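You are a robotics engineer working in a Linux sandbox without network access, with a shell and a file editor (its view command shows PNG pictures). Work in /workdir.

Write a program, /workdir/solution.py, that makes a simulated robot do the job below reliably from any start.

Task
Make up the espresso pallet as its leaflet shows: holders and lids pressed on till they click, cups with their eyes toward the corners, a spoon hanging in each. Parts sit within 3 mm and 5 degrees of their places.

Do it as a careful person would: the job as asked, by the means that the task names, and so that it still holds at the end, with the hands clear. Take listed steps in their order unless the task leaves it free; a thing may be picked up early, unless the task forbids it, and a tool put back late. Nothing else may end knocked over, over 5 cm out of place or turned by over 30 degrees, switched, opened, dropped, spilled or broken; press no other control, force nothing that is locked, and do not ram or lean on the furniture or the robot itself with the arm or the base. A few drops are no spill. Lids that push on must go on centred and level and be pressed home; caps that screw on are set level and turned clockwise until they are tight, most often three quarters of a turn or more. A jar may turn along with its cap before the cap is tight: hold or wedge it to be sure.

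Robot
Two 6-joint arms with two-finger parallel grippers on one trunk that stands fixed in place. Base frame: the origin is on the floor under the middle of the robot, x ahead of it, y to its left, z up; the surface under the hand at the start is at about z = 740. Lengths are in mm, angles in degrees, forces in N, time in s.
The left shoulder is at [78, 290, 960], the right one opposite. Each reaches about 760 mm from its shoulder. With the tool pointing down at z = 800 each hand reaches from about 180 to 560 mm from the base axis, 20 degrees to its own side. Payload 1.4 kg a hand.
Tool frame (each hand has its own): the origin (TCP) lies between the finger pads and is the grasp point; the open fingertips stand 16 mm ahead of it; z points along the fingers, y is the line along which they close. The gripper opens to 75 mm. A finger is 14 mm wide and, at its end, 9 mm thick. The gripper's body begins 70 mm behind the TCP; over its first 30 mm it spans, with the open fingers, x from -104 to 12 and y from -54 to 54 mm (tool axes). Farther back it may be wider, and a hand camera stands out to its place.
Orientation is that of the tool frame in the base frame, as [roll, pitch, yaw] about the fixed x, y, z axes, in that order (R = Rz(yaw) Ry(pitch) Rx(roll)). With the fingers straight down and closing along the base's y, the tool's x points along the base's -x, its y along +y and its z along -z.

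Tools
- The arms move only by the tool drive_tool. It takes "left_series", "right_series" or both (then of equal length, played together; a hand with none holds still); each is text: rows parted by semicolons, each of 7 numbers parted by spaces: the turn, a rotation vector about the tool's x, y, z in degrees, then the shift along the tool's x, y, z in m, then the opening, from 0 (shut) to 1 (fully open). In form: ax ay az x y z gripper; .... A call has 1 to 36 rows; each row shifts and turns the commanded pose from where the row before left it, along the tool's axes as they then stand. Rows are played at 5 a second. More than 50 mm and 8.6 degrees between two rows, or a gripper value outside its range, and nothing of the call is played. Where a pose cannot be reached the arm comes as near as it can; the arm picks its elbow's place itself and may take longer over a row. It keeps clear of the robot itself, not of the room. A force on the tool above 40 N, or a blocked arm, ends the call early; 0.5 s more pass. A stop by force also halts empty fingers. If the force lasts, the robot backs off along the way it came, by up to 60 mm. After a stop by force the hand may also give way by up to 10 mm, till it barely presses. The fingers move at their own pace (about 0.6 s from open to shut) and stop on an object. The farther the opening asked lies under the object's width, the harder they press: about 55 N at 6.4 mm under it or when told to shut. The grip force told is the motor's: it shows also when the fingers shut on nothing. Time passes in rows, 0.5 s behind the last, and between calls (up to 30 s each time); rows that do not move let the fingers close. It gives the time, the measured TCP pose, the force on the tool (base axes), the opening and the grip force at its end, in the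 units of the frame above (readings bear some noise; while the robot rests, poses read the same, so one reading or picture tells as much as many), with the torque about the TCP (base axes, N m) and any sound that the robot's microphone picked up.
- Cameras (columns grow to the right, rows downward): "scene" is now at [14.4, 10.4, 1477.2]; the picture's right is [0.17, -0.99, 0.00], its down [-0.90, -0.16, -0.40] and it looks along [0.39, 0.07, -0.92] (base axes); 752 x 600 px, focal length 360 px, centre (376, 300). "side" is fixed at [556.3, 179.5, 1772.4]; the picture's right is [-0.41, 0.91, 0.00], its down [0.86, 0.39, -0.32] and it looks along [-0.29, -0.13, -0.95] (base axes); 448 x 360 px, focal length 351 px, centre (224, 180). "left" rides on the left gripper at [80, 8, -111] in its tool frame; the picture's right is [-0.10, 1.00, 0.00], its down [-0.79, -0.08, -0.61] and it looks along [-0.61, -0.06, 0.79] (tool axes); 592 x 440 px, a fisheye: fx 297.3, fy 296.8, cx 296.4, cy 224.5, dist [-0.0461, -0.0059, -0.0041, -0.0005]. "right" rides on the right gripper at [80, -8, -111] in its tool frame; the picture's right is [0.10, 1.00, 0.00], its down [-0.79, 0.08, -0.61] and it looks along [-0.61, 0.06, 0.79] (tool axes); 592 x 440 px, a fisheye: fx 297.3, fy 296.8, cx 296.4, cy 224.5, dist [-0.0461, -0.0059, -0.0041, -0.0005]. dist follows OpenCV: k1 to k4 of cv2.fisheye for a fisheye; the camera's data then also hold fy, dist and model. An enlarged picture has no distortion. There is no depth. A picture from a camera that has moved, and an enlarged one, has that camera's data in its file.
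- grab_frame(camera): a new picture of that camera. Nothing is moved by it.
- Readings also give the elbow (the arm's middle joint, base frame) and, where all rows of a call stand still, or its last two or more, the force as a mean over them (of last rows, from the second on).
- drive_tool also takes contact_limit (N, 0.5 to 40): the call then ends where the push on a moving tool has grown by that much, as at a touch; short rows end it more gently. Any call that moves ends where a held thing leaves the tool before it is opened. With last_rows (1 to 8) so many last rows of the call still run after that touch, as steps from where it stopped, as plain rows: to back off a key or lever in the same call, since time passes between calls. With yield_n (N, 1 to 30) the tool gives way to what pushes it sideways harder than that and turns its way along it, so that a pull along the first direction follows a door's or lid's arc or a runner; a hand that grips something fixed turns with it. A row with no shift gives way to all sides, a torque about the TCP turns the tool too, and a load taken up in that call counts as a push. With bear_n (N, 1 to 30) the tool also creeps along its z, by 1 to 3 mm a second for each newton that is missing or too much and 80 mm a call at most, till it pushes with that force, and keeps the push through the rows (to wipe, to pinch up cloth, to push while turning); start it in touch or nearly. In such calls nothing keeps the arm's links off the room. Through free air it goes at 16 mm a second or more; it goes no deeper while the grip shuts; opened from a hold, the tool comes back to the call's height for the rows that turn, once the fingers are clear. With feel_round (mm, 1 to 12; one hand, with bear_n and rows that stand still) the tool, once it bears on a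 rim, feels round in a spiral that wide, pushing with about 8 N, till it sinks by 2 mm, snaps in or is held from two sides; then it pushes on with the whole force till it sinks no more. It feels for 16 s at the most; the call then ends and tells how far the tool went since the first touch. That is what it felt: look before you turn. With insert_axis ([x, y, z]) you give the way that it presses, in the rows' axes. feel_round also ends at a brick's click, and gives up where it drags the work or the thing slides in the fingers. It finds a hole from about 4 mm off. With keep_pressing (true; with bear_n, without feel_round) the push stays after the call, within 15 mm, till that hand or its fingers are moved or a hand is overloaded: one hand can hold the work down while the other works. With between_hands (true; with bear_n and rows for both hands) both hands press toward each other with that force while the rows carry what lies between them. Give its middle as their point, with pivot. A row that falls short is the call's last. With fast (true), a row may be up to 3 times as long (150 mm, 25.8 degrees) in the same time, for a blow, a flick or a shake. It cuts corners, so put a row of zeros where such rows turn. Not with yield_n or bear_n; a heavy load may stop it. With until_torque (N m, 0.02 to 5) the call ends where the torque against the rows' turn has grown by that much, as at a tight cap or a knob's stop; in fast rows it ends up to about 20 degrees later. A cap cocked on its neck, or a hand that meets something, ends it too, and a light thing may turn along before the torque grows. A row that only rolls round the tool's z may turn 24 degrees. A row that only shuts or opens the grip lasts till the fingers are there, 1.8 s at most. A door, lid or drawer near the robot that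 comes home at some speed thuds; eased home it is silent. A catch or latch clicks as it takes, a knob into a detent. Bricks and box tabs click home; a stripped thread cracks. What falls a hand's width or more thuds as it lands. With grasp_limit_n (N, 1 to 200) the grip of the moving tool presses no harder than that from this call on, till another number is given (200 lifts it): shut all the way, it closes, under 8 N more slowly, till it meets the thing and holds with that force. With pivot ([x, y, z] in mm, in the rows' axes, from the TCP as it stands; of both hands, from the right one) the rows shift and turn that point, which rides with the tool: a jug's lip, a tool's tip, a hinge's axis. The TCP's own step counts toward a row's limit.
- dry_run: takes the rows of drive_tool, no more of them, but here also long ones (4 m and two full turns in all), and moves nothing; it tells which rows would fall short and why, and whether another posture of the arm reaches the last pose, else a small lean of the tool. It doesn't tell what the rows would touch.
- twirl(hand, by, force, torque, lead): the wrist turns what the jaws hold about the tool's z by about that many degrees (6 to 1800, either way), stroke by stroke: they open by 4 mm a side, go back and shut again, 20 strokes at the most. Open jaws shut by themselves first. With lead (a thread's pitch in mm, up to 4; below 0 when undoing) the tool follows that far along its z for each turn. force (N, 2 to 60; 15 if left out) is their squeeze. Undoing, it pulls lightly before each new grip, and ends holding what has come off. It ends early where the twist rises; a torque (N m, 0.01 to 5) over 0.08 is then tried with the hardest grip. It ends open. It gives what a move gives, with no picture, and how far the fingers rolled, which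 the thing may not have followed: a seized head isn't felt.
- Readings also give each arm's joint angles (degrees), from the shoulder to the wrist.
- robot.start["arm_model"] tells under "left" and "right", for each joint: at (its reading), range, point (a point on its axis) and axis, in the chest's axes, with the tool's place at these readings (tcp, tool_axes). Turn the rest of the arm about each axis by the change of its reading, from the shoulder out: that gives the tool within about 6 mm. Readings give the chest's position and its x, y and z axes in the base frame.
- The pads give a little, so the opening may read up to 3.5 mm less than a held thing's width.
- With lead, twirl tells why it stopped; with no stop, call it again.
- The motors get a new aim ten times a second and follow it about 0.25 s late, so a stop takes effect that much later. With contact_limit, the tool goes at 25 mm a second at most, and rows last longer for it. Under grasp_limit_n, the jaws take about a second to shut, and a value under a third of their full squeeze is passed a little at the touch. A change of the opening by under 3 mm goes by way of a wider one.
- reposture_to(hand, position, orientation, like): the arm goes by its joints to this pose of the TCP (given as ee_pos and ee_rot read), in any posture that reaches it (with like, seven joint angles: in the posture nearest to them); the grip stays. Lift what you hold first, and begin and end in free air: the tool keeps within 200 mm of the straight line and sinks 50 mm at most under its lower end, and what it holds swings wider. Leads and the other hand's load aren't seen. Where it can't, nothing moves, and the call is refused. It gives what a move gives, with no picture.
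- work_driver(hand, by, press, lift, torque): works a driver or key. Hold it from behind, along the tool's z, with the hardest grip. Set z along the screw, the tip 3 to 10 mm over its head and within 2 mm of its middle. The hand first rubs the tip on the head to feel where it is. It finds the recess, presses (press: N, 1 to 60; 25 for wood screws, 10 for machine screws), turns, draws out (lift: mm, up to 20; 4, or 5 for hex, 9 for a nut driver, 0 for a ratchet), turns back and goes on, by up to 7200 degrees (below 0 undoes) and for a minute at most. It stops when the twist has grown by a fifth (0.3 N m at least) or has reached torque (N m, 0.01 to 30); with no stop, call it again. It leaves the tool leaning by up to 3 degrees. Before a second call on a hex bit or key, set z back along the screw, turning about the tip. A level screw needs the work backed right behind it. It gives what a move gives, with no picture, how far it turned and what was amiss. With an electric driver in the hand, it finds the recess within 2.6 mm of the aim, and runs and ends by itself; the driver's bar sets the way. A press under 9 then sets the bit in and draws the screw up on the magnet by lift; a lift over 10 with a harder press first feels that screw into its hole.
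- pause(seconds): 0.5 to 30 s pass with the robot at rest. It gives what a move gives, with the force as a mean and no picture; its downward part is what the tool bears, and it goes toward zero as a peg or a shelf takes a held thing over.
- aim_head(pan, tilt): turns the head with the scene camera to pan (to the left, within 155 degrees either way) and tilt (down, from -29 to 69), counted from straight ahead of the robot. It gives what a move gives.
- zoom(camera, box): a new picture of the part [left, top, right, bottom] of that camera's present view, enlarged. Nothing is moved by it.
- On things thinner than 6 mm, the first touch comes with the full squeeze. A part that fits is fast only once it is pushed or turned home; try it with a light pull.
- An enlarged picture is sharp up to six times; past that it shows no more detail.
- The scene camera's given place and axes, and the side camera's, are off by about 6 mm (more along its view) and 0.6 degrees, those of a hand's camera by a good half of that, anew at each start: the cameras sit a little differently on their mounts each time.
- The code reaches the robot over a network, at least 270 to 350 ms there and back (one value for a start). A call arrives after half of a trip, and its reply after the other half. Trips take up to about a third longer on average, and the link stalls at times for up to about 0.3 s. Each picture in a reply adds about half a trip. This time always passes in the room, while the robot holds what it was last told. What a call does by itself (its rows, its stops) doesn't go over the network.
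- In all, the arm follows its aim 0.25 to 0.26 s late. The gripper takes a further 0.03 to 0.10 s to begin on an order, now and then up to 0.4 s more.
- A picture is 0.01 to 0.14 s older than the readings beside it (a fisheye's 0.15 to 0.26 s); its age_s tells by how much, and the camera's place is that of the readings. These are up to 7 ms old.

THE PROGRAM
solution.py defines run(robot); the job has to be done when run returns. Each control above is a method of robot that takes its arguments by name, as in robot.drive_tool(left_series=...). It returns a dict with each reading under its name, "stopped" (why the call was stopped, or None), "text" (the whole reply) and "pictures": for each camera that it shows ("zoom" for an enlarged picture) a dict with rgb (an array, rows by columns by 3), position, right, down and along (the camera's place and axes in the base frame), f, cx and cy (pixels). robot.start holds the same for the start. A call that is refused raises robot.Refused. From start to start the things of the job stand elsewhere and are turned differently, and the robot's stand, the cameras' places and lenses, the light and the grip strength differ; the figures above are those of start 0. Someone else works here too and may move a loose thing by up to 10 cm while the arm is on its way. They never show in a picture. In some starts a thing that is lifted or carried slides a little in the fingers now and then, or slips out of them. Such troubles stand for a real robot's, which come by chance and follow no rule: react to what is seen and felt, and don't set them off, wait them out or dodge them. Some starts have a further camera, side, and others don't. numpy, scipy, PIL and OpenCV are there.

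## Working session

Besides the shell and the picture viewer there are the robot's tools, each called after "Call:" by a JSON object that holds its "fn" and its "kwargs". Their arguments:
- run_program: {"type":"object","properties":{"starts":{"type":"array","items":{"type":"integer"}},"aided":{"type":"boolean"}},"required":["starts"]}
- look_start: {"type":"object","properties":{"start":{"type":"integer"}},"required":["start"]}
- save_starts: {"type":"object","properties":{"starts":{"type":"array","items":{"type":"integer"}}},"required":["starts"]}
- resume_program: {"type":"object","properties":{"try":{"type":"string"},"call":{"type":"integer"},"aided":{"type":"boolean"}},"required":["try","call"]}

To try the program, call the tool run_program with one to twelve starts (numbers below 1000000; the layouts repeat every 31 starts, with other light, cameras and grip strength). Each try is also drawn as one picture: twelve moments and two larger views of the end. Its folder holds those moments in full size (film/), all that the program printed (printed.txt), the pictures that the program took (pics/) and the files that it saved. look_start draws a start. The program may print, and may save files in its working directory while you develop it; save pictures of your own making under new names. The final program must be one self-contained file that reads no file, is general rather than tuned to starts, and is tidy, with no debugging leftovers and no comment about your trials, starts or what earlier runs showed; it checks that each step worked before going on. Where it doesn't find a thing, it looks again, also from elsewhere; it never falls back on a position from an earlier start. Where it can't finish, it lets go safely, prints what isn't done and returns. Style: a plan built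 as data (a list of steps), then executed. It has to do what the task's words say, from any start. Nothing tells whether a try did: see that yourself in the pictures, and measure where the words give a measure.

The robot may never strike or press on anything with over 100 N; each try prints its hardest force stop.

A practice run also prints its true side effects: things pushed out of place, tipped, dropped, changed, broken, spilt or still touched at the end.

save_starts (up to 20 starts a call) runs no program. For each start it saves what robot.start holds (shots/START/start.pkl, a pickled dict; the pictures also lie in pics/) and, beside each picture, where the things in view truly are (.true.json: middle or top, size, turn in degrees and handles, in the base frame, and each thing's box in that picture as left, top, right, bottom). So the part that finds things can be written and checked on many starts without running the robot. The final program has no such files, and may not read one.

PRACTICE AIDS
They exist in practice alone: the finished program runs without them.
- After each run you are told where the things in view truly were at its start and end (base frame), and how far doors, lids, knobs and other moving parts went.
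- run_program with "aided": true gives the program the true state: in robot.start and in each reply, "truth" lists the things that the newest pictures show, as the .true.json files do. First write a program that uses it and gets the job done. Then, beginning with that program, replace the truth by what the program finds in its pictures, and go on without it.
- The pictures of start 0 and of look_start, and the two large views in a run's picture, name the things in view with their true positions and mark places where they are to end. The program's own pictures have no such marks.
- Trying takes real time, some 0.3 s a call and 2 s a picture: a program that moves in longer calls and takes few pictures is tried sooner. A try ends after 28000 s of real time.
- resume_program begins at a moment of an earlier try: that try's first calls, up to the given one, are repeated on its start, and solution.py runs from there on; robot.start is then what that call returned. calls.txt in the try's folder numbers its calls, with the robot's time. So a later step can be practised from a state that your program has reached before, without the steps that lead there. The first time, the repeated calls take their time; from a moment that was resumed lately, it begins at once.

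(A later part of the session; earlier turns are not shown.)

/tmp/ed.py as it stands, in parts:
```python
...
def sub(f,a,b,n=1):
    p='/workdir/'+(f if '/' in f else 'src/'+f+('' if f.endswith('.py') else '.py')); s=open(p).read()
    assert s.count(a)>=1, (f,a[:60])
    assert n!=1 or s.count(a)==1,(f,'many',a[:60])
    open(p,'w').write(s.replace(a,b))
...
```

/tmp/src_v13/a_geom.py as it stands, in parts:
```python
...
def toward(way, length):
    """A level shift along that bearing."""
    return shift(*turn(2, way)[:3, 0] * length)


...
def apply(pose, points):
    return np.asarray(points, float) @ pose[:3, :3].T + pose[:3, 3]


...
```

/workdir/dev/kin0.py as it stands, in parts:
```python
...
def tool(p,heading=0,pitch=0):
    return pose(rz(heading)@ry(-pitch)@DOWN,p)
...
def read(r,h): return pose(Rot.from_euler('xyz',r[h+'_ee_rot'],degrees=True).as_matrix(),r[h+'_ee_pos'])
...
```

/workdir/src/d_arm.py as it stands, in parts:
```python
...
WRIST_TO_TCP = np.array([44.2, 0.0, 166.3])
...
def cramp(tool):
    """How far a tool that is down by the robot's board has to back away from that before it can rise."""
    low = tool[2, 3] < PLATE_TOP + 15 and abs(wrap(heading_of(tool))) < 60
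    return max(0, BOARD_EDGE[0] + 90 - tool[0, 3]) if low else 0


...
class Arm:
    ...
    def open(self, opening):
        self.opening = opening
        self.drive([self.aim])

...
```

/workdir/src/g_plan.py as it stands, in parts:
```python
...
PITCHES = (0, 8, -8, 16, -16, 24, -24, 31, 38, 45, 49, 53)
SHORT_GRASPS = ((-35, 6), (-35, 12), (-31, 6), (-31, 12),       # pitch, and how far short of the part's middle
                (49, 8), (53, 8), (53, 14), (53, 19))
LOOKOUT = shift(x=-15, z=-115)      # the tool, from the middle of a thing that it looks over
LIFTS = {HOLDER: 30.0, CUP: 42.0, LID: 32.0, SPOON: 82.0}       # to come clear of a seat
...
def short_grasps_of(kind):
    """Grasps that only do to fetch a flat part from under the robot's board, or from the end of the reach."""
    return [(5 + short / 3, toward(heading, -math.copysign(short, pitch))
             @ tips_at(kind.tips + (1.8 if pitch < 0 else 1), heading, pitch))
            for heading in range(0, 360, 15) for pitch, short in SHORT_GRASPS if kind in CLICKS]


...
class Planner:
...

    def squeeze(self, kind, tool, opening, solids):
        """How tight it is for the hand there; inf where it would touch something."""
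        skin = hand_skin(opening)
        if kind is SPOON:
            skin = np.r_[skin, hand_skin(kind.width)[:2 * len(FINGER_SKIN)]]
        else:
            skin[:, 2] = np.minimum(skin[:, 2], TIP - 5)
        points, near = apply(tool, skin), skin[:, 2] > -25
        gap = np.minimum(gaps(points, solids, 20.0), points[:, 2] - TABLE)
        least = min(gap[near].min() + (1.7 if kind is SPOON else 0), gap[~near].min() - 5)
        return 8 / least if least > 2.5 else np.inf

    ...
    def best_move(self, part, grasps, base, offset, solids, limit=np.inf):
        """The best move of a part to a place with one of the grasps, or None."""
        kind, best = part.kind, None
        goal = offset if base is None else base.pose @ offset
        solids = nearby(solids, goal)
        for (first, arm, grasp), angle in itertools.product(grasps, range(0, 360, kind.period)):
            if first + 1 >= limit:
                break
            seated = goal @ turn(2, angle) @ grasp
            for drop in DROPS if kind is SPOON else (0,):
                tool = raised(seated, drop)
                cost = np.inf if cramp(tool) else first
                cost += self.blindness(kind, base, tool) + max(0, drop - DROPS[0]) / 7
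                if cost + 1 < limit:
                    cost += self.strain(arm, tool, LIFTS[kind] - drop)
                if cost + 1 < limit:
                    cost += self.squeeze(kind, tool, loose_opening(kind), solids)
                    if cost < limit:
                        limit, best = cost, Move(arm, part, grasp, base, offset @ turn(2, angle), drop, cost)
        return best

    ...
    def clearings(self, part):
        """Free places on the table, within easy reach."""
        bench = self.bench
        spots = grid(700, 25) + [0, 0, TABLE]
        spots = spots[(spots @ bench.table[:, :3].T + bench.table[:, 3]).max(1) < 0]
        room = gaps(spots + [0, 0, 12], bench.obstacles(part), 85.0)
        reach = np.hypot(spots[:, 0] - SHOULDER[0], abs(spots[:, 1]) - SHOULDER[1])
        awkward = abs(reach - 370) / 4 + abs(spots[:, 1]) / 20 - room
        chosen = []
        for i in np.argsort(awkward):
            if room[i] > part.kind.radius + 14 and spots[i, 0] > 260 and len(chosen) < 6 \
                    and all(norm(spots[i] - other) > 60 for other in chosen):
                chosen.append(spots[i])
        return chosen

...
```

```bash
cd /workdir; cat src/d_arm.py
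```

```text
# ---------------------------------------------------------------- the arms

SIDES = {'left': 1, 'right': -1}
SHOULDER = np.array([60.0, 300.0, 960.0])
UPPER_ARM, FOREARM, BEND, WRIST = 264.0, 252.24, 13.76, 74.0
WRIST_TO_TCP = np.array([44.2, 0.0, 166.3])
JOINT_RANGES = np.array([[-148, 173], [-88, 118], [BEND + 9, 175], [-88, 88], [2, 178], [-118, 118]])
STIFFNESS = np.array([320, 320, 320, 10, 10, 10])           # of the joints, in N m to the radian
ERROR_SIZES = np.array([1.5, 1.5, 1.5, 3, 3, 3, 12, 10, 4, 0.4, 0.4, 0.4])
VIEW_NOISE = np.array([1.2, 1.2, 1.2, 0.3, 0.3, 0.3])
DOWN = np.diag([-1.0, 1.0, -1.0, 1.0])
CAMERA_AT = np.array([80.0, 0.0, -111.0])
FULL_OPENING = 75.0
HOVER = 36.0                        # the hand looks from this far over a grasp
TIP = 17.5                          # how far the fingers reach beyond the TCP
FINGER = [(16, -4.5, 6.5, 2.6), (2, -16.2, 7.3, 4.4), (-15, -27.2, 8.7, 6.8),
          (-40, -44, 9.5, 16.6), (-72, -80, 11, 24)]            # z, least x, most x, thickness
PALM = Solid(box((-104, 12), (-58, 58), (-105, -68)))


def finger_pieces(side):
    rings = [box((x0, x1), (-0.4 * side, (t - 0.4) * side), (z,)) for z, x0, x1, t in FINGER]
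    return [Solid(np.r_[a, b], 'dark' if a[0, 2] > -20 else None, 'finger', 1.5)
            for a, b in zip(rings, rings[1:])]


FINGERS = {side: finger_pieces(side) for side in (1, -1)}
FINGER_SKIN = np.vstack([
    box(np.linspace(min(-7, 0.84 * z - 18) if z > 4 else 1.05 * z - 31, 7 + (16 - z) / 18, 3 if z > 4 else 8),
        (0, np.interp(-z, [-16, 15, 72], [8, 9, 22])), (z,))
    for z in (*np.arange(TIP, 0, -3.0), *np.arange(-5, -72, -9.0))])
HAND_SKIN = np.vstack([
    box(np.linspace(-104, 12, 9), np.linspace(-56, 56, 9), (-70, -100)),
    lathe([(45, z) for z in range(-120, -260, -25)], -44, 0, 14),
    CAMERA_AT + apply(turn(1, -38), box((-15, 0, 15), (-26, -9, 9, 26), (-22, -9, 4))),
    box((25, 45), (-15, 15), (-115, -140))])


def hand_model(opening):
    return [(solid, shift(y=side * opening / 2)) for side in FINGERS for solid in FINGERS[side]] \
        + placed([PALM])


def hand_skin(opening):
    """Points all over the hand, in the tool's frame."""
    finger = FINGER_SKIN + [0, opening / 2, 0]
    return np.vstack([finger, finger * [1, -1, 1], HAND_SKIN])


def hand_pose(point, heading=0.0, pitch=0.0):
    """Fingers down, the camera looking toward `heading`; `pitch` points the fingers ahead."""
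    return standing(*point, heading) @ turn(1, -pitch) @ DOWN


def heading_of(tool):
    return bearing(tool[:3, 1]) - 90


def cramp(tool):
    """How far a tool that is down by the robot's board has to back away from that before it can rise."""
    low = tool[2, 3] < PLATE_TOP + 15 and abs(wrap(heading_of(tool))) < 60
    return max(0, BOARD_EDGE[0] + 90 - tool[0, 3]) if low else 0


def backed(tool, height):
    """The tool raised by that height: straight, or aslant from under the robot's board."""
    return toward(heading_of(tool), cramp(tool) * height / HOVER) @ raised(tool, height)


def forward(side, q):
    return (standing(*SHOULDER * [1, side, 1], -side * q[0]) @ shift(x=20) @ turn(1, q[1])
            @ shift(z=UPPER_ARM) @ turn(1, q[2] - BEND) @ shift(z=FOREARM) @ turn(1, q[3] + BEND)
            @ shift(z=WRIST) @ turn(0, side * (90 - q[4])) @ turn(2, -side * q[5])
            @ shift(*WRIST_TO_TCP))


def inverse(side, pose):
    """The joint angles for a pose of the tool; the elbow is straight where it is too far."""
    x, y, z = pose[:3, 3] - pose[:3, :3] @ WRIST_TO_TCP - SHOULDER * [1, side, 1]
    swing = math.atan2(y, x)
    ahead = math.cos(swing) * pose[0, :3] + math.sin(swing) * pose[1, :3]
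    aside = math.cos(swing) * pose[1, :3] - math.sin(swing) * pose[0, :3]
    dip = math.atan2(ahead[2], pose[2, 2]) % (2 * math.pi)
    out, up = math.hypot(x, y) - 20 - WRIST * math.sin(dip), z - WRIST * math.cos(dip)
    cosine = (out ** 2 + up ** 2 - UPPER_ARM ** 2 - FOREARM ** 2) / (2 * UPPER_ARM * FOREARM)
    elbow = math.acos(max(-1, min(1, cosine)))
    shoulder = math.atan2(out, up) - math.atan2(FOREARM * math.sin(elbow),
                                                UPPER_ARM + FOREARM * math.cos(elbow))
    return np.degrees([-side * swing, shoulder, elbow, dip - shoulder - elbow,
                       side * math.asin(max(-1, min(1, aside[2]))),
                       -side * math.atan2(aside[0], aside[1])]) + [0, 0, BEND, -BEND, 90, 0]


def joint_room(q):
    return np.minimum(q - JOINT_RANGES[:, 0], JOINT_RANGES[:, 1] - q).min()


def body_room(side, pose):
    """How far the hand and wrist keep from the board and from the arm's own foot."""
    balls = apply(pose, [(0, 0, 0), (-44, 0, -85), (-44, 0, -154)])
    board = np.hypot(*np.maximum(balls[:, [0, 2]] - BOARD_EDGE, 0).T) - [20, 90, 115]
    foot = balls - SHOULDER * [1, side, 1]
    foot[:, 2] = np.maximum(foot[:, 2], 0)
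    return min(board.min(), (norm(foot, axis=1) - [50, 140, 170]).min())


class Arm:
    """One arm. Poses are true ones: the readings are put right by what calibration found."""

    def __init__(self, robot, name, hear):
        self.robot, self.name, self.side, self.hear = robot, name, SIDES[name], hear
        self.shoulder = SHOULDER * [1, self.side, 1]
        self.errors = np.zeros(12)          # joint offsets, shift of the base, turn of the camera
        self.heard = []
        self.take(robot.start)
        self.aim = self.read
        self.trail = SAME                   # from the reading to the aim, in free air
        self.opening = self.width
        self.lens = Picture(robot.start['pictures'][name])
        self.given_mount = inv(self.read) @ self.lens.pose
        self.mount_shift = np.zeros(3)
        self.views = []                     # pairs of a reading and the camera's true pose
        self.load = None

    def take(self, reply):
        roll, pitch, yaw = reply[self.name + '_ee_rot']
        self.read = standing(*reply[self.name + '_ee_pos'], yaw) @ turn(1, pitch) @ turn(0, roll)
        self.width = reply[self.name + '_grip_width']
        self.push = reply[self.name + '_ft_force'][2]
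        self.elbow = np.array(reply[self.name + '_elbow'])
        self.listen(reply)

    def listen(self, reply):
        for sound in re.findall('snap|pop', ' '.join(re.findall('heard: .*', reply.get('text', '')))):
            self.heard.append(sound)
            self.hear(sound, self.pose)

    def corrected(self, read, errors):
        nominal = inverse(self.side, read)
        return (shift(*errors[6:9]) @ forward(self.side, nominal + errors[:6])
                @ inv(forward(self.side, nominal)) @ read)

    def mount(self, errors):
        """The camera in the tool's frame; it is turned about the fingertips, which it sees."""
        return (shift(z=8) @ from_twist([0, 0, 0, *errors[9:]]) @ shift(z=-8)
                @ shift(*self.mount_shift) @ self.given_mount)

    @property
    def pose(self):
        return self.corrected(self.read, self.errors)

    @property
    def heading(self):
        return heading_of(self.pose)

    def joints(self, pose):
        return inverse(self.side, shift(*-self.errors[6:9]) @ pose) - self.errors[:6]

    def as_read(self, pose):
        guess = forward(self.side, self.joints(pose))
        return guess @ inv(self.corrected(guess, self.errors)) @ pose

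    def pose_of(self, q):
        return shift(*self.errors[6:9]) @ forward(self.side, q + self.errors[:6])

    def room(self, pose):
        """Degrees left to the nearest end of a joint; below 0 the pose is out of reach."""
        q = self.joints(pose)
        return min(joint_room(q), q[2] + self.errors[2] - JOINT_RANGES[2, 0])

    def body_room(self, pose):
        return body_room(self.side, forward(self.side, self.joints(pose)))

    def nearest(self, pose):
        """Joint angles well within their ranges that come near the pose."""
        return np.clip(self.joints(pose), JOINT_RANGES[:, 0] + 4, JOINT_RANGES[:, 1] - 4)

    def swing(self, start, end):
        """Poses on the way that the joints take from one pose to another."""
        a, b = self.nearest(start), self.nearest(end)
        return [self.pose_of(q) for q in np.linspace(a, b, 2 + int(abs(b - a).max() / 4))]

    def reaches(self, pose):
        """Asks the robot whether its own body is in the way of that pose."""
        ahead = hand_pose((400, 200 * self.side, 950))
        aims = [self.as_read(p) for p in self.swing(self.pose, ahead)[::6] + [ahead]
                + self.swing(ahead, pose)[::6] + [pose]]
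        rows = self.series(aims, 1000, 180)
        text = self.robot.dry_run(**{self.name + '_series': ';'.join(rows)})['text']
        return not re.search(rf'short: row [\d, ]*\b{len(rows)} ', text)

    def series(self, aims, mm, degrees):
        """The rows that lead through the aims."""
        rows, last = [], self.aim
        for aim in aims:
            whole, start = to_twist(inv(last) @ aim), last
            count = max(1, math.ceil(max(norm(whole[:3]) / mm, norm(whole[3:]) / degrees)))
            for i in range(1, count + 1):
                then = between(start, aim, i / count)
                step, last = to_twist(inv(last) @ then), then
                numbers = [*step[3:], *step[:3] / 1000, min(1, self.opening / FULL_OPENING)]
                rows.append(' '.join(f'{number:.6f}' for number in numbers))
        return rows

    def drive(self, aims, mm=45.0, degrees=8.0, **options):
        """Plays a motion. Returns why it ended early, or None."""
        rows, start = self.series(aims, mm, degrees), self.aim
        self.aim = aims[-1]
        for i in range(0, len(rows), 36):
            try:
                reply = self.robot.drive_tool(**{self.name + '_series': ';'.join(rows[i:i + 36])}, **options)
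            except self.robot.Refused as refusal:
                self.aim = self.read
                raise Trouble(f'a motion was refused: {refusal}') from refusal
            self.take(reply)
            reason = reply['stopped'] or ('out of reach' in reply['text'] and 'out of reach')
            if reason and "row's line" in reason:
                line = (self.aim - start)[:3, 3]
                self.aim = between(start, self.aim, (self.read - start)[:3, 3] @ line / (line @ line))
            elif reason:
                self.aim = self.read
            if reason:
                return reason
        return None

    def go(self, aims, mm=45.0, degrees=8.0):
        """Goes through free air, comes to rest, and notes how far the soft joints trail."""
        near = norm(to_twist(inv(self.aim) @ aims[-1])) < 45
        reason = self.drive(aims + aims[-1:], mm, degrees)
        if reason:
            raise Trouble(f'the {self.name} arm was stopped: {reason}')
        self.trail = between(self.trail, inv(self.read) @ self.aim, 0.5 if near else 1)

    def follow(self, poses):
        self.go([self.as_read(pose) for pose in poses])
        if norm(to_twist(self.trail)) > 8:
            self.aim, self.trail = self.read, SAME
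        self.settle(poses[-1], 5, tries=1)

    def aim_for(self, pose):
        return self.as_read(pose) @ self.trail

    @property
    def lag(self):
        """How much farther from its aim the hand is than in free air."""
        return norm((self.aim - self.read @ self.trail)[:3, 3])

    def bear(self, pose, force, offset):
        """Holds the pose and presses straight down at `offset`: each joint aims past it by what it will give."""
        aim = self.aim_for(pose)
        q = inverse(self.side, aim)
        heights = np.array([(forward(self.side, q + d) @ offset)[2, 3] for d in np.eye(7, 6, -1)])
        torques = force * (heights[0] - heights[1:]) / 1000 / math.radians(1)
        given = forward(self.side, q + np.degrees(torques / STIFFNESS))
        self.drive([given @ inv(forward(self.side, q)) @ aim] * 2, 8, 2)

    def step_to(self, pose):
        self.go([self.aim_for(pose)], 11, 4)

    def relax(self):
        """Stops pushing on what the hand touches."""
        self.drive([self.aim_for(self.pose)], 6, 2)

    def lift(self, height):
        self.step_to(backed(self.pose, height))

    def settle(self, pose, within, tries=2):
        """Goes to a pose near by, unless it is there."""
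        for _ in range(tries):
            miss = to_twist(inv(self.pose) @ pose)
            if max(norm(miss[:3]), norm(miss[3:])) > within:
                self.step_to(pose)

    def wait(self):
        self.take(self.robot.pause(seconds=0.5))

    def grip(self, force, opening=0.0):
        self.opening = opening
        self.drive([self.aim], grasp_limit_n=force)

    def open(self, opening):
        self.opening = opening
        self.drive([self.aim])

    def hiders(self):
        """The hand, as it stands in the camera's way."""
        return moved(hand_model(self.width), self.pose)

    def limbs(self):
        """The whole arm, roughly, as it stands in the head's way."""
        joints = [self.shoulder, self.elbow, *apply(self.pose, [-WRIST_TO_TCP, (0, 0, -50)])]
        cube = box(*[(-75, 75)] * 3)
        return placed([Solid(np.r_[a + cube, b + cube]) for a, b in zip(joints, joints[1:])])

    def holds(self):
        """Whether the fingers are as far apart as on what they should hold."""
        return self.load is not None and -1 - self.load.kind.narrower < self.width - self.load.kind.width < 4

    def find_fingers(self, picture):
        """Learns where the camera sits, from the open fingers in its picture."""
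        picture.pose = self.mount(self.errors)
        fit = picture.fit(hand_model(self.width), np.eye(4), (4, 4, 4, 0.01, 0.01, 0.01), reach=6)
        picture.pose = self.pose @ inv(fit.pose) @ picture.pose
        return self.mount_shift - fit.pose[:3, 3], fit.score

    def calibrate(self, camera):
        """Takes in one more true pose of the camera, and finds the errors that suit them all."""
        self.views.append((self.read, camera))

        def misses(errors):
            mount = self.mount(errors)
            return np.concatenate([errors / ERROR_SIZES] + [
                to_twist(inv(self.corrected(read, errors)) @ seen @ inv(mount)) / VIEW_NOISE
                for read, seen in self.views])

        self.errors = least_squares(misses, self.errors, loss='soft_l1', f_scale=2, max_nfev=15).x

    def would_see(self, tool, point):
        """Whether the point would lie well within the camera's view from that pose of the tool."""
        self.lens.pose = tool @ self.given_mount
        return self.lens.shows(self.lens.project(point), 80)

    def look(self, points=None, size=0.0):
        """A picture of the hand's camera: all of it, or enlarged round the points."""
        self.lens.pose = self.pose @ self.mount(self.errors)
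        frame = None if points is None else frame_round(self.lens, points, size)
        if frame and frame[2] - frame[0] < 400:
            reply, name = self.robot.zoom(camera=self.name, box=frame), 'zoom'
        else:
            reply, name = self.robot.grab_frame(camera=self.name), self.name
        self.listen(reply)
        picture = Picture(reply['pictures'][name])
        self.read = picture.pose @ inv(self.given_mount)
        picture.pose = self.pose @ self.mount(self.errors)
        return picture


def frame_round(picture, points, size):
    """The square of the picture that shows the points with `size` mm to spare."""
    points = np.atleast_2d(points)
    pixels = picture.project(points)
    half = np.ptp(pixels, axis=0).max() / 2 + size * picture.scale_at(points.mean(0))
    half = np.clip(half, 50, picture.size.min() / 2)
    middle = np.clip((pixels.min(0) + pixels.max(0)) / 2, half, picture.size - half)
    return [int(value) for value in (*(middle - half), *(middle + half))]
```

View /workdir/runs/030_start23/film.png

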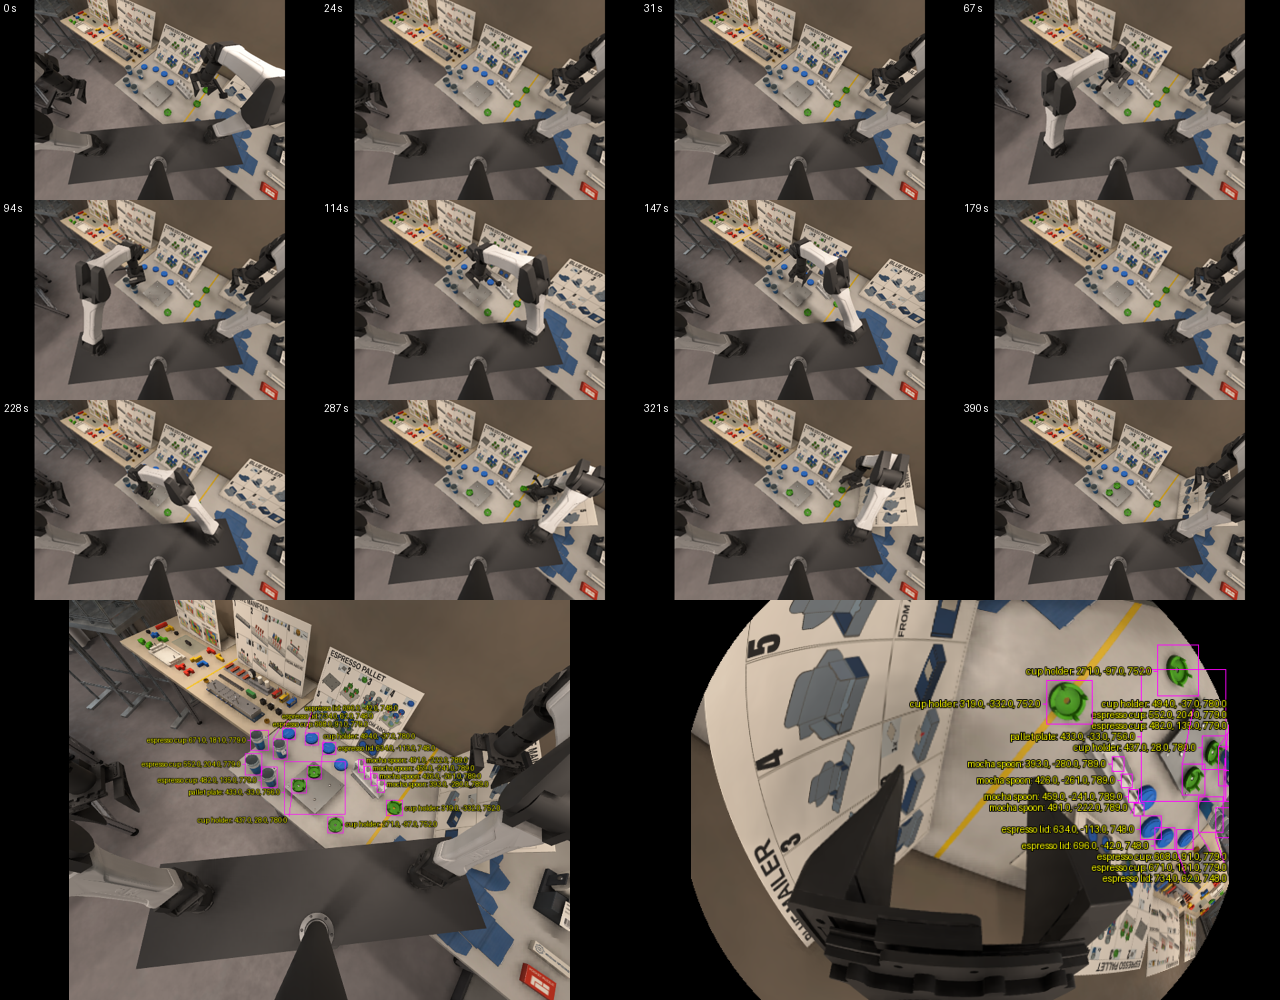

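```bash
cd /workdir; cat src/f_bench.py; cat /tmp/r.py
```

```text
# ---------------------------------------------------------------- what is on the bench

CLICKS = {HOLDER: 1, LID: 2}


def set_down(pose, height, eye=None):
    """The pose, brought to that height: along the line of sight from `eye`, or straight."""
    way = np.array([0, 0, 1.0]) if eye is None else pose[:3, 3] - eye
    return shift(*way * (height - pose[2, 3]) / way[2]) @ pose


class Bench:
    """All that is known of the things on the bench."""

    def __init__(self, robot):
        self.head = Head(robot)
        self.things = [Part(kind) for kind in (PLATE, HOLDER, CUP, LID, LEAFLET, RACK)
                       for _ in range(kind.count)]
        self.plate, rack = self.things[0], self.things[-1]
        self.things += [Part(SPOON, slot, rack) for slot in RACK_SLOTS]
        self.board = BOARD
        self.clicks = [0] * 4       # how many parts have snapped on at each corner of the plate
        self.table = None           # planes round the space that is known to be over the table

    @property
    def parts(self):
        """The things whose places are known."""
        return [part for part in self.things if not part.root.lost]

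    @property
    def loose(self):
        return [part for part in self.parts if part.base is None and part.kind is not LEAFLET]

    def all_of(self, kind):
        return [part for part in self.parts if part.kind is kind]

    def obstacles(self, *but):
        return self.board + bulk_of(part for part in self.things if part not in but)

    def once_built(self, pose, *kinds):
        """The obstacles when the plate, at that pose, carries its cups, and these carry parts of those kinds."""
        cup = CUP.bulk + [piece for kind in kinds for piece in moved(kind.bulk, SEATS[kind])]
        pallet = PLATE.bulk + [piece for corner in CORNERS for piece in moved(cup, corner @ SEATS[CUP])]
        return self.board + bulk_of(self.all_of(RACK) + self.all_of(LEAFLET)) + moved(pallet, pose)

    def group_of(self, part):
        """The part and all that it carries."""
        return [part] + [member for other in self.things if other.base is part
                         for member in self.group_of(other)]

    def model_of(self, part, pieces):
        """The pieces of that name (see Kind) of the part and of all that it carries in a known way."""
        return [piece for member in self.group_of(part)
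                if member is part or not (member.kind is SPOON and member.handled)
                for piece in moved(getattr(member.kind, pieces), inv(part.pose) @ member.pose)]

    def corner_at(self, pose):
        return min(range(4), key=lambda corner: apart(pose, self.plate.pose @ CORNERS[corner]))

    def hear(self, sound, tool):
        """Counts a snap or a pop at the corner where the tool is."""
        corner, most = self.corner_at(tool), 1 + any(apart(lid.pose, tool) < 50 for lid in self.all_of(LID))
        self.clicks[corner] = np.clip(self.clicks[corner] + (1 if sound == 'snap' else -1), 0, most)

    def is_fast(self, part):
        """Whether the part has snapped on. A lid has only if the holder under it has too."""
        return part.base is not None and self.clicks[self.corner_at(part.pose)] >= CLICKS.get(part.kind, np.inf)

    def level(self):
        """Stands the things on the table again: a tilt or height seen last was the arm's own."""
        for part in self.loose:
            part.pose = levelled(part.pose, part.kind.foot)

    def free_spots(self, part, step):
        """Places within the arms' reach where a lost part could stand."""
        kind = part.kind
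        spots = grid(900, step) + [0, 0, kind.foot]
        spots = spots[spots[:, 0] > BOARD_EDGE[0]]
        if kind.count == 1 and part.offset is not SAME:
            spots = spots[norm(spots[:, :2] - part.pose[:2, 3], axis=1) < 150]
        if kind is PLATE:
            return spots[norm(spots[:, :2], axis=1) < 620]
        spots = spots[norm(spots[:, :2] - self.plate.pose[:2, 3], axis=1) < 560]
        return spots[gaps(spots + [0, 0, 5], bulk_of(self.parts)) > 12]

    def search(self, viewer, hiders=(), least=0.62):
        """Looks for all that is lost, with the head's camera or a hand's; `least` is the score it takes."""
        for kind in (PLATE, HOLDER, CUP, LID, LEAFLET, RACK):
            wanted = [part for part in self.things if part.kind is kind and part.lost]
            if wanted and (kind is PLATE or not self.plate.lost):
                self.search_for(wanted, viewer, list(hiders), least)

    def search_for(self, wanted, viewer, hiders, least):
        """Looks for lost parts of one kind, and takes in what bears a close look."""
        kind = wanted[0].kind
        step, half = max(3.5, kind.radius / 24), min(kind.period / 2, 90)
        spots = self.free_spots(wanted[0], step)
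        picture = viewer.look(spots[::50]) if kind in (PLATE, RACK) else viewer.look()
        yaws = [0] if kind.marks else yaw_of(wanted[0].pose) + np.arange(-half, half, 6.0)
        for guess in candidates(picture, self.model_of(wanted[0], 'rough'), yaws, spots, step):
            if not wanted or (kind is LEAFLET and not self.faces_plate(guess)):
                continue
            close = viewer.look(apply(guess, [0, 0, kind.middle]), kind.radius + 15)
            fit = fit_standing(close, kind, self.model_of(wanted[0], 'body'), guess, 2.5 * step,
                               self.board + bulk_of(self.parts) + hiders)
            if fit.score > least and fit.matched > 35 and apart(fit.pose, guess) < 6 * step:
                eye = close.pose[:3, 3]
                if kind is PLATE and viewer is self.head and self.table is None:
                    self.head.error = raised(self.head.error, kind.foot - fit.pose[2, 3])
                    eye = None
                pose = set_down(fit.pose, kind.foot, eye)
                if kind.count == 1 or self.room_for(kind, pose, self.parts) > -8:
                    wanted.pop().rest(pose, None)

    @staticmethod
    def room_for(kind, pose, others):
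        """How far a part at that pose would keep from the others."""
        return gaps(apply(pose, kind.skin), bulk_of(others)).min()

    def faces_plate(self, leaflet):
        x, y, _ = apply(inv(leaflet), self.plate.pose[:3, 3])
        inside = gaps(np.array([part.middle for part in self.parts]), moved(LEAFLET.bulk, leaflet)) < 0
        return x < -100 and abs(y) < 250 and not inside.any()

    def learn_table(self):
        """The table is taken to go as far as the things stand."""
        feet = [part.pose[:3, 3] for part in self.loose] + list(apply(self.plate.pose, PLATE.skin))
        self.table = ConvexHull(np.vstack([box((x,), (y,), (0, 1000)) for x, y, _ in feet])).equations

    def call_roll(self, viewer, hiders):
        """Marks as lost what should be in view but is not there. Returns whether all was there."""
        picture, before = viewer.look(), len(self.parts)
        for part in self.loose:
            model, hiding = self.model_of(part, 'body'), hiders + self.obstacles(*self.group_of(part))
            whole = len(picture.outline(model, part.pose)[0])
            if (not picture.shows(picture.project(part.middle), 40)
                    or norm(part.middle - picture.pose[:3, 3]) > (1000 if viewer is self.head else 420)
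                    or len(picture.outline(model, part.pose, hiding)[0]) < max(30, 0.6 * whole)):
                continue
            part.lost = not (self.shows(picture, part, model, hiding) or self.shows(
                viewer.look(part.middle, part.kind.radius + 30), part, model, hiding))
        return len(self.parts) == before

    @staticmethod
    def shows(picture, part, model, hiders):
        fit = locate(picture, model, part.pose, shift(*part.middle), 16, (5, 5, 5, 1, 1, 1), hiders)
        return fit.confirms(part.pose)


exec(open('/workdir/dev/t_ck.py').read())
print=builtins.print
J=ck(sys.argv[1],int(sys.argv[2])); B=J.bench; Pn=J.planner
B.board = moved(BOARD, shift(*np.mean([arm.errors[6:9] for arm in J.arms], 0)))
for a in J.arms: a.read=hand_pose((260,470*a.side,1000),20*a.side)
def go(parts,base,seat):
  for k in range(3):
    t=time.process_time(); m=Pn.next_move([l for l in parts if not l.wanted],base,seat)
    if not m: print('none'); break
    T=m.tools()[0]; sk=hand_skin(75); P=apply(T,sk); p=math.asin(-T[2,0])
    print(m.part.kind.name,m.arm.name,m.part.pose[:2,3],hp(T),'short',round(norm(apply(m.grasp,[1+8*math.sin(p),0,TIP])[:2])),m.goal[:3,3],hp(m.tools()[1]),round(m.cost,1),'room',round(m.arm.room(T),1),'cam',round(P[sk[:,2]<-25,2].min()-740),round(time.process_time()-t,1))
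    m.part.rest(m.goal,m.base)
    if m.base: m.part.wanted=True; break
c=[c for c in range(4) if not J.part_at(HOLDER,c)][0]
go([h for h in B.all_of(HOLDER) if h.base is None],B.plate,CORNERS[c]@SEATS[HOLDER])
for c,p in zip(range(4),B.all_of(CUP)): p.rest(B.plate.pose@CORNERS[c]@SEATS[CUP],B.plate)
for cup in B.all_of(CUP): go(B.all_of(LID),cup,SEATS[LID])
print(HAND_SKIN[-44:-8][:,[0,2]].round().tolist()[::3])
```

```bash
cd /workdir; for s in 22 53 50; do echo == $s; grep -v ' drive ' runs/030_start$s/log.txt | cut -c1-200 | tail -32; done
```

```text
== 22
[4] search_for Head plate [(([370., 60.]), 3)] 
[9] search_for Head holder [(([407., -187.]), 12), (([503., -327.]), -27), (([329., -231.]), 1), (([303., -102.]), 27)] 
[14] search_for Head cup [(([287., 217.]), -167), (([290., 319.]), -128), (([468., 224.]), -158), (([707., 305.]), 12)] 
[19] search_for Head lid [(([462., 317.]), -154), (([583., 29.]), 28), (([570., 136.]), 109), (([395., -86.]), -103)] 
[21] search_for Head leaflet [(([685., -25.]), -2)] 
[23] search_for Head rack [(([585., -116.]), 2)] 
[35] calibrate 6 e [-0.2 -0.2 -0.3 -1.5 0.4 1.7 -8.1 -0. 1.2 0.1 -0.1 -0.4] m [-0.1 2.5 -2.5] 
[48] calibrate 6 e [-0.7 -0.3 0.1 -3.5 -1.8 1.3 -14.9 -0.5 1.3 0.2 0.1 -0.1] m [0.5 -1.4 3. ] 
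[48] choose ==== left lid [582.9 29.1] h-90 p53 -> [575. 250. 740.] H-60 base None drop 0 cost 14.6 t141.9 cpu44 
[51] refit lid True [584.7 28.5 741.8] y28.1 t0.8 d[1.9 -0.6 1.8 0.4] 1.00/90 1.00/71 1.00/162
[53] refit lid True [584.8 26.8 741.6] y28.1 t1.2 d[0.1 -1.7 -0.1 -0. ] 1.00/79 1.00/65 1.00/144
[56] refit lid True [585.5 27.7 741.4] y28.1 t1.4 d[0.7 0.9 -0.3 0. ] 1.00/68 0.75/47 0.87/114
[58] settle n2 miss [-0.1 -0. -2. 0.1 0.1 0.1] 
[59] >>>> trouble 14 the fingers missed the lid
[65] call_roll Head lost [('lid', array([586., 28.]))] 1.00/92 0.85/475 0.86/482
[67] search_for Head lid [(([623., -8.]), 134)] 
[67] choose ==== left lid [569.7 135.7] h165 p53 -> [575. 225. 740.] H-75 base None drop 0 cost 16.5 t180.3 cpu50 
[69] refit lid True [570.2 135.8 741.2] y109.0 t0.4 d[0.4 0. 1.2 0.1] 0.99/102 1.00/66 0.99/167
[71] refit lid True [570.5 136.7 741. ] y110.4 t0.8 d[0.3 0.9 -0.2 1.4] 1.00/78 0.98/45 0.99/124
[73] refit lid True [570.2 137. 740.8] y110.4 t0.9 d[-0.2 0.3 -0.2 0. ] 0.91/68 0.93/39 0.93/108
[75] >>>> trouble 19 the fingers missed the lid
[81] call_roll Head lost [('lid', array([570., 137.]))] 1.00/92 0.85/471 0.85/472
[83] search_for Head lid [(([568., 65.]), -176)] 
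[83] >>>> JOB DONE [] 263 [('plate', -87.0, 0), ('o cup', -167.0, 0), ('spoon', -178.0, 0), ('o cup', -128.0, 0), ('spoon', -178.0, 0), ('o cup', -158.0, 0), ('spoon', -178.0, 0), ('o cup', 12.0, 0), 
[85] !! Not done: the holder at corner 1 is not in place; the holder at corner 2 is not in place; the holder at corner 3 is not in place; the holder at corner 4 is not in place; the cup at corner 1 is
[86] END t 222.1 cpu 54.145802208
== 53
[4] search_for Head plate [(([377., 54.]), 3)] 
[9] search_for Head holder [(([511., -333.]), -27), (([414., -193.]), 12), (([336., -237.]), 1), (([310., -107.]), 27)] 
[15] search_for Head cup [(([295., 313.]), -128), (([474., 219.]), -157), (([293., 211.]), -167), (([714., 300.]), 12)] 
[20] search_for Head lid [(([469., 311.]), -154), (([590., 24.]), 29), (([577., 130.]), 109), (([402., -92.]), -103)] 
[22] search_for Head leaflet [(([693., -30.]), -2)] 
[24] search_for Head rack [(([592., -122.]), 2)] 
[36] calibrate 6 e [-0.2 -0.5 -0. -1.6 0.5 1.8 -1.1 -5.6 0.1 -0.2 0.2 -0.2] m [2.2 -1.4 -2.9] 
[49] calibrate 6 e [-0.4 -0.8 0.6 -3.7 -1.7 0.9 -5.9 -7.5 1.4 0.1 0.1 -0.2] m [0.3 0.4 1.3] 
[49] choose ==== left lid [590.1 23.7] h-90 p53 -> [575. 250. 740.] H-60 base None drop 0 cost 14.6 t140.1 cpu44 
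[53] refit lid True [590.9 23.1 742.9] y28.3 t0.8 d[0.7 -0.7 2.9 -0.4] 0.99/89 1.00/71 0.99/160
[55] refit lid True [590.9 22. 743. ] y28.3 t1.3 d[0. -1. 0. -0.] 1.00/78 1.00/65 0.99/142
[57] refit lid True [590.7 21.7 742.8] y28.3 t1.4 d[-0.2 -0.3 -0.1 0. ] 0.99/74 0.56/35 0.79/109
[59] >>>> trouble 14 the fingers missed the lid
[64] choose ==== left lid [576.7 130.3] h165 p53 -> [575. 250. 740.] H-75 base None drop 0 cost 16.5 t176.4 cpu47 
[66] refit lid True [576.6 129.2 741.6] y109.3 t0.5 d[-0.2 -1.1 1.6 0. ] 0.99/103 1.00/66 1.00/170
[68] refit lid True [575.7 129.9 742.3] y110.3 t0.8 d[-0.8 0.7 0.7 1.1] 0.99/77 1.00/44 1.00/122
[70] refit lid True [575.8 130.6 742.1] y110.3 t1.0 d[0. 0.7 -0.2 0. ] 0.83/62 0.65/26 0.76/87
[72] >>>> trouble 19 the fingers missed the lid
[77] >>>> JOB DONE [] 247 [('plate', -87.0, 0), ('o cup', -167.0, 0), ('spoon', -178.0, 0), ('o cup', -128.0, 0), ('spoon', -178.0, 0), ('o cup', -158.0, 0), ('spoon', -178.0, 0), ('o cup', 12.0, 0), 
[79] !! Not done: the holder at corner 1 is not in place; the holder at corner 2 is not in place; the holder at corner 3 is not in place; the holder at corner 4 is not in place; the cup at corner 1 is
[80] END t 209.7 cpu 50.115650583
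== 50
[217] refit holder True [387.7 29.2 769.8] y158.9 t0.1 d[-0.1 0.1 -0.1 0.1] 0.90/80 0.74/53 0.95/166
[217] survey >>>> holder [0.1 -0. -0.1 -0.3 0.1 0.1] az107 c1 truth [([388.0, 40.0, 780.0], -21.0, 0)] [-21.0] 0.95/166
[217] #### checkpoint 3 the holder at corner 4
[218]  dry every row is in reach
[218] choose ==== move right holder [183.2 -172.2] h-45 p-31 -> [275. -125. 740.] H-45 base None drop 0 cost 10.9 t402.8 cpu78 
[221] refit holder True [182.5 -173. 738. ] y10.9 t0.2 d[-0.7 -0.7 -2. -0.2] 0.92/54 0.62/29 0.95/144
[223] refit holder True [180.7 -171.6 740. ] y10.9 t0.5 d[-1.8 1.4 2. -0. ] 0.92/82 0.39/28 0.94/195
[226] refit holder True [180.3 -170.6 739.2] y10.9 t0.7 d[-0.4 1. -0.8 0. ] 0.87/67 0.45/25 0.90/172
[232] sight_load holder True w53.6 t1.2 d[1.8 0.3 0.7 0.2 0.6 0. ] 0.88/65 0.93/69 0.69/43 0.96/178
[234] sight_load holder True w53.6 t0.1 d[-0. 0. -0.1 -0. -0. 0.1] 0.89/66 0.93/70 0.71/44 0.96/177
[240] lower [-2.5 1.8 -0.4 0.4 1.3 -0.9] 
[242] choose ==== move right holder [272.5 -123.2] h75 p-0 -> [356.7 -51. 767. ] H-15 base plate drop 0 cost 2.9 t451.5 cpu81 
[244] refit holder True [275.4 -124.2 740.6] y-0.9 t0.3 d[2.9 -1. 0.6 -0.1] 0.91/81 0.68/49 0.97/199
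[246] refit holder True [275.7 -124.4 739.9] y-1.1 t0.4 d[0.3 -0.2 -0.6 -0.2] 0.89/78 0.64/52 0.97/201
[248] refit holder True [274.5 -123.3 740.2] y-1.0 t0.4 d[-1.2 1.1 0.2 0.2] 0.86/76 0.65/55 0.95/196
[252] sight_load holder True w54.0 t0.6 d[0.9 0.3 0.3 -0.1 -0.1 -0.2] 0.90/65 0.94/66 0.59/44 0.93/173
[254] refit plate True [414.2 -26.5 767. ] y-21.3 t0.3 d[1.9 0. 0. -0.1] 0.87/213 0.87/214 0.91/406
[255] sight_load holder True w54.0 t0.6 d[-0. -0. 0.1 -0. 0. 0. ] 0.86/60 0.26/19 0.26/19 0.80/148
[258] refit plate True [412.5 -25.2 766.9] y-21.1 t0.3 d[-1.7 1.3 -0.1 0.2] 0.88/216 0.90/424
[259] sight_load holder True w54.0 t0.7 d[-0. 0. 0. -0. -0. 0.] 0.94/66 0.31/23 0.31/23 0.87/162
[261] refit plate True [412.6 -24.5 767.1] y-21.0 t0.3 d[0. 0.6 0.2 0.1] 0.87/218 0.88/417
[262] sight_load holder True w54.0 t0.4 d[-0. 0. -0. 0. -0. 0.] 0.94/66 0.35/26 0.35/26 0.88/163
[263] line_up n10 0 [0. -1.1 8.8 0. 0. -0.2] 
[264] lower [-0.7 0.1 0.2 0.2 0.1 -0.3] 
[265] bear 6 F [-1.7, -0.8, 4.9] off [1.2 0. -1.6 -0.3 -0.1 -0.3]
[266] seat holder True n3 
[270] refit plate True [413.7 -26.9 767.4] y-21.3 t0.4 d[1.1 -2.4 0.4 -0.3] 0.91/321 0.91/319 0.92/662
[271] refit holder True [358. -51.3 767.1] y-111.4 t0.3 d[0. 0. -0.5 -0.1] 0.90/80 0.62/45 0.97/167
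[271] survey >>>> holder [-0. -0. -0.5 -0.2 0.1 -0.1] az-166 c1 truth [([357.0, -40.0, 780.0], 69.0, 0)] [-21.0] 0.97/167
[271] >>>> JOB DONE [] 574 [('plate', -21.0, 0), ('o cup', -54.0, 0), ('spoon', 141.0, 0), ('o cup', -58.0, 0), ('spoon', 141.0, 0), ('o cup', 136.0, 0), ('spoon', 141.0, 0), ('o cup', 36.0, 0), ('spo
[275] !! Not done: the cup at corner 1 is not in place; the cup at corner 2 is not in place; the cup at corner 3 is not in place; the cup at corner 4 is not in place; the lid at corner 1 is not in pla
[276] END t 514.8 cpu 86.836775298
```

```bash
cd /workdir; cp -r src /tmp/src_v14; export OMP_NUM_THREADS=1 OPENBLAS_NUM_THREADS=1
python3 - <<'E'
exec(open('/workdir/dev/ed.py').read())
sub('src/g_plan.py','''SHORT_GRASPS = ((-35, 6), (-35, 12), (-31, 6), (-31, 12),       # pitch, and how far short of the part's middle
                (49, 8), (53, 8), (53, 14), (53, 19))
''','''SHORT_GRASPS = ((-35, 6, 7), (-35, 12, 9), (-31, 6, 7), (-31, 12, 9),
                (53, 7, 14))        # pitch, how far short of the part's middle, cost
''')
sub('src/g_plan.py','''    return [(5 + short / 3, toward(''','''    return [(cost, toward(''')
sub('src/g_plan.py','''for pitch, short in SHORT_GRASPS''','''for pitch, short, cost in SHORT_GRASPS''')
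sub('src/g_plan.py','''    def squeeze(self,''','''    def trespass(self, tool):
        """The cost of a wrist that leans far ahead, and so low, outside the space where the job's things stand."""
        outside = self.bench.beyond_table(apply(tool, -WRIST_TO_TCP))
        return 0 if tool[2, 0] < 0.45 else np.inf if outside > 50 else max(0, outside) / 10

    def squeeze(self,''')
sub('src/g_plan.py','''cost = np.inf if cramp(tool) else first
''','''cost = np.inf if cramp(tool) else first + self.trespass(tool)
''')
sub('src/g_plan.py','''spots = spots[(spots @ bench.table[:, :3].T + bench.table[:, 3]).max(1) < 0]''','''spots = spots[bench.beyond_table(spots) < 0]''')
sub('src/f_bench.py','''    def call_roll(''','''    def beyond_table(self, points):
        """How far the points lie outside the space that is known to be over the table."""
        return (points @ self.table[:, :3].T + self.table[:, 3]).max(-1)

    def call_roll(''')
E
grep -n 'bench.table\|\.table' src/*.py; python3 dev/build.py dev/hooks.py dev/x4.py; (time python3 /tmp/r.py 028_start23 195) 2>&1 | head -14; python3 /tmp/r.py 028_start50 187 | head -4
```

```text
src/f_bench.py:23:        self.table = None           # planes round the space that is known to be over the table
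src/f_bench.py:108:                if kind is PLATE and viewer is self.head and self.table is None:
src/f_bench.py:128:        self.table = ConvexHull(np.vstack([box((x,), (y,), (0, 1000)) for x, y, _ in feet])).equations
src/f_bench.py:132:        return (points @ self.table[:, :3].T + self.table[:, 3]).max(-1)
holder right [ 152.3 -180.1] h11 p-35 short 12 [ 275. -125.  740.] h-60 p-35 41.6 room 42.7 cam 11 0.6
holder right [ 275. -125.] h75 p-0 short 0 [365.  -26.4 767. ] h25 p-0 2.9 room 49.8 cam 53 0.2
lid right [ 531.5 -154.7] h24 p16 short 0 [430.6  29.2 839.5] h-20 p16 4.1 room 52.5 cam 50 0.4
lid right [ 626.7 -112.9] h56 p31 short 0 [486.2 -36.4 839.5] h-5 p31 5.7 room 19.7 cam 44 0.2
lid right [689.7 -42. ] h31 p45 short 0 [365.  -26.4 839.5] h130 p45 12.5 room 11.6 cam 28 0.1
none
[[82.0, -138.0], [82.0, -138.0], [82.0, -138.0], [82.0, -138.0], [94.0, -128.0], [94.0, -128.0], [94.0, -128.0], [94.0, -128.0], [105.0, -119.0], [105.0, -119.0], [105.0, -119.0], [105.0, -119.0]]

real	0m2.742s
user	0m2.509s
sys	0m0.125s
holder right [ 179.9 -202.6] h-17 p-31 short 6 [ 275. -125.  740.] h-30 p-31 11.2 room 45.8 cam 16 1.1
holder right [ 275. -125.] h75 p-0 short 0 [356.9 -49.6 767. ] h-36 p-0 2.9 room 54.1 cam 53 0.2
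lid right [ 630.6 -112.7] h10 p31 short 0 [468.1  -0.2 839.5] h-21 p31 5.7 room 20.4 cam 44 0.4
lid right [ 528.5 -165. ] h-3 p8 short 0 [437.2 -80.5 839.5] h54 p8 3.7 room 30.3 cam 52 0.3
```

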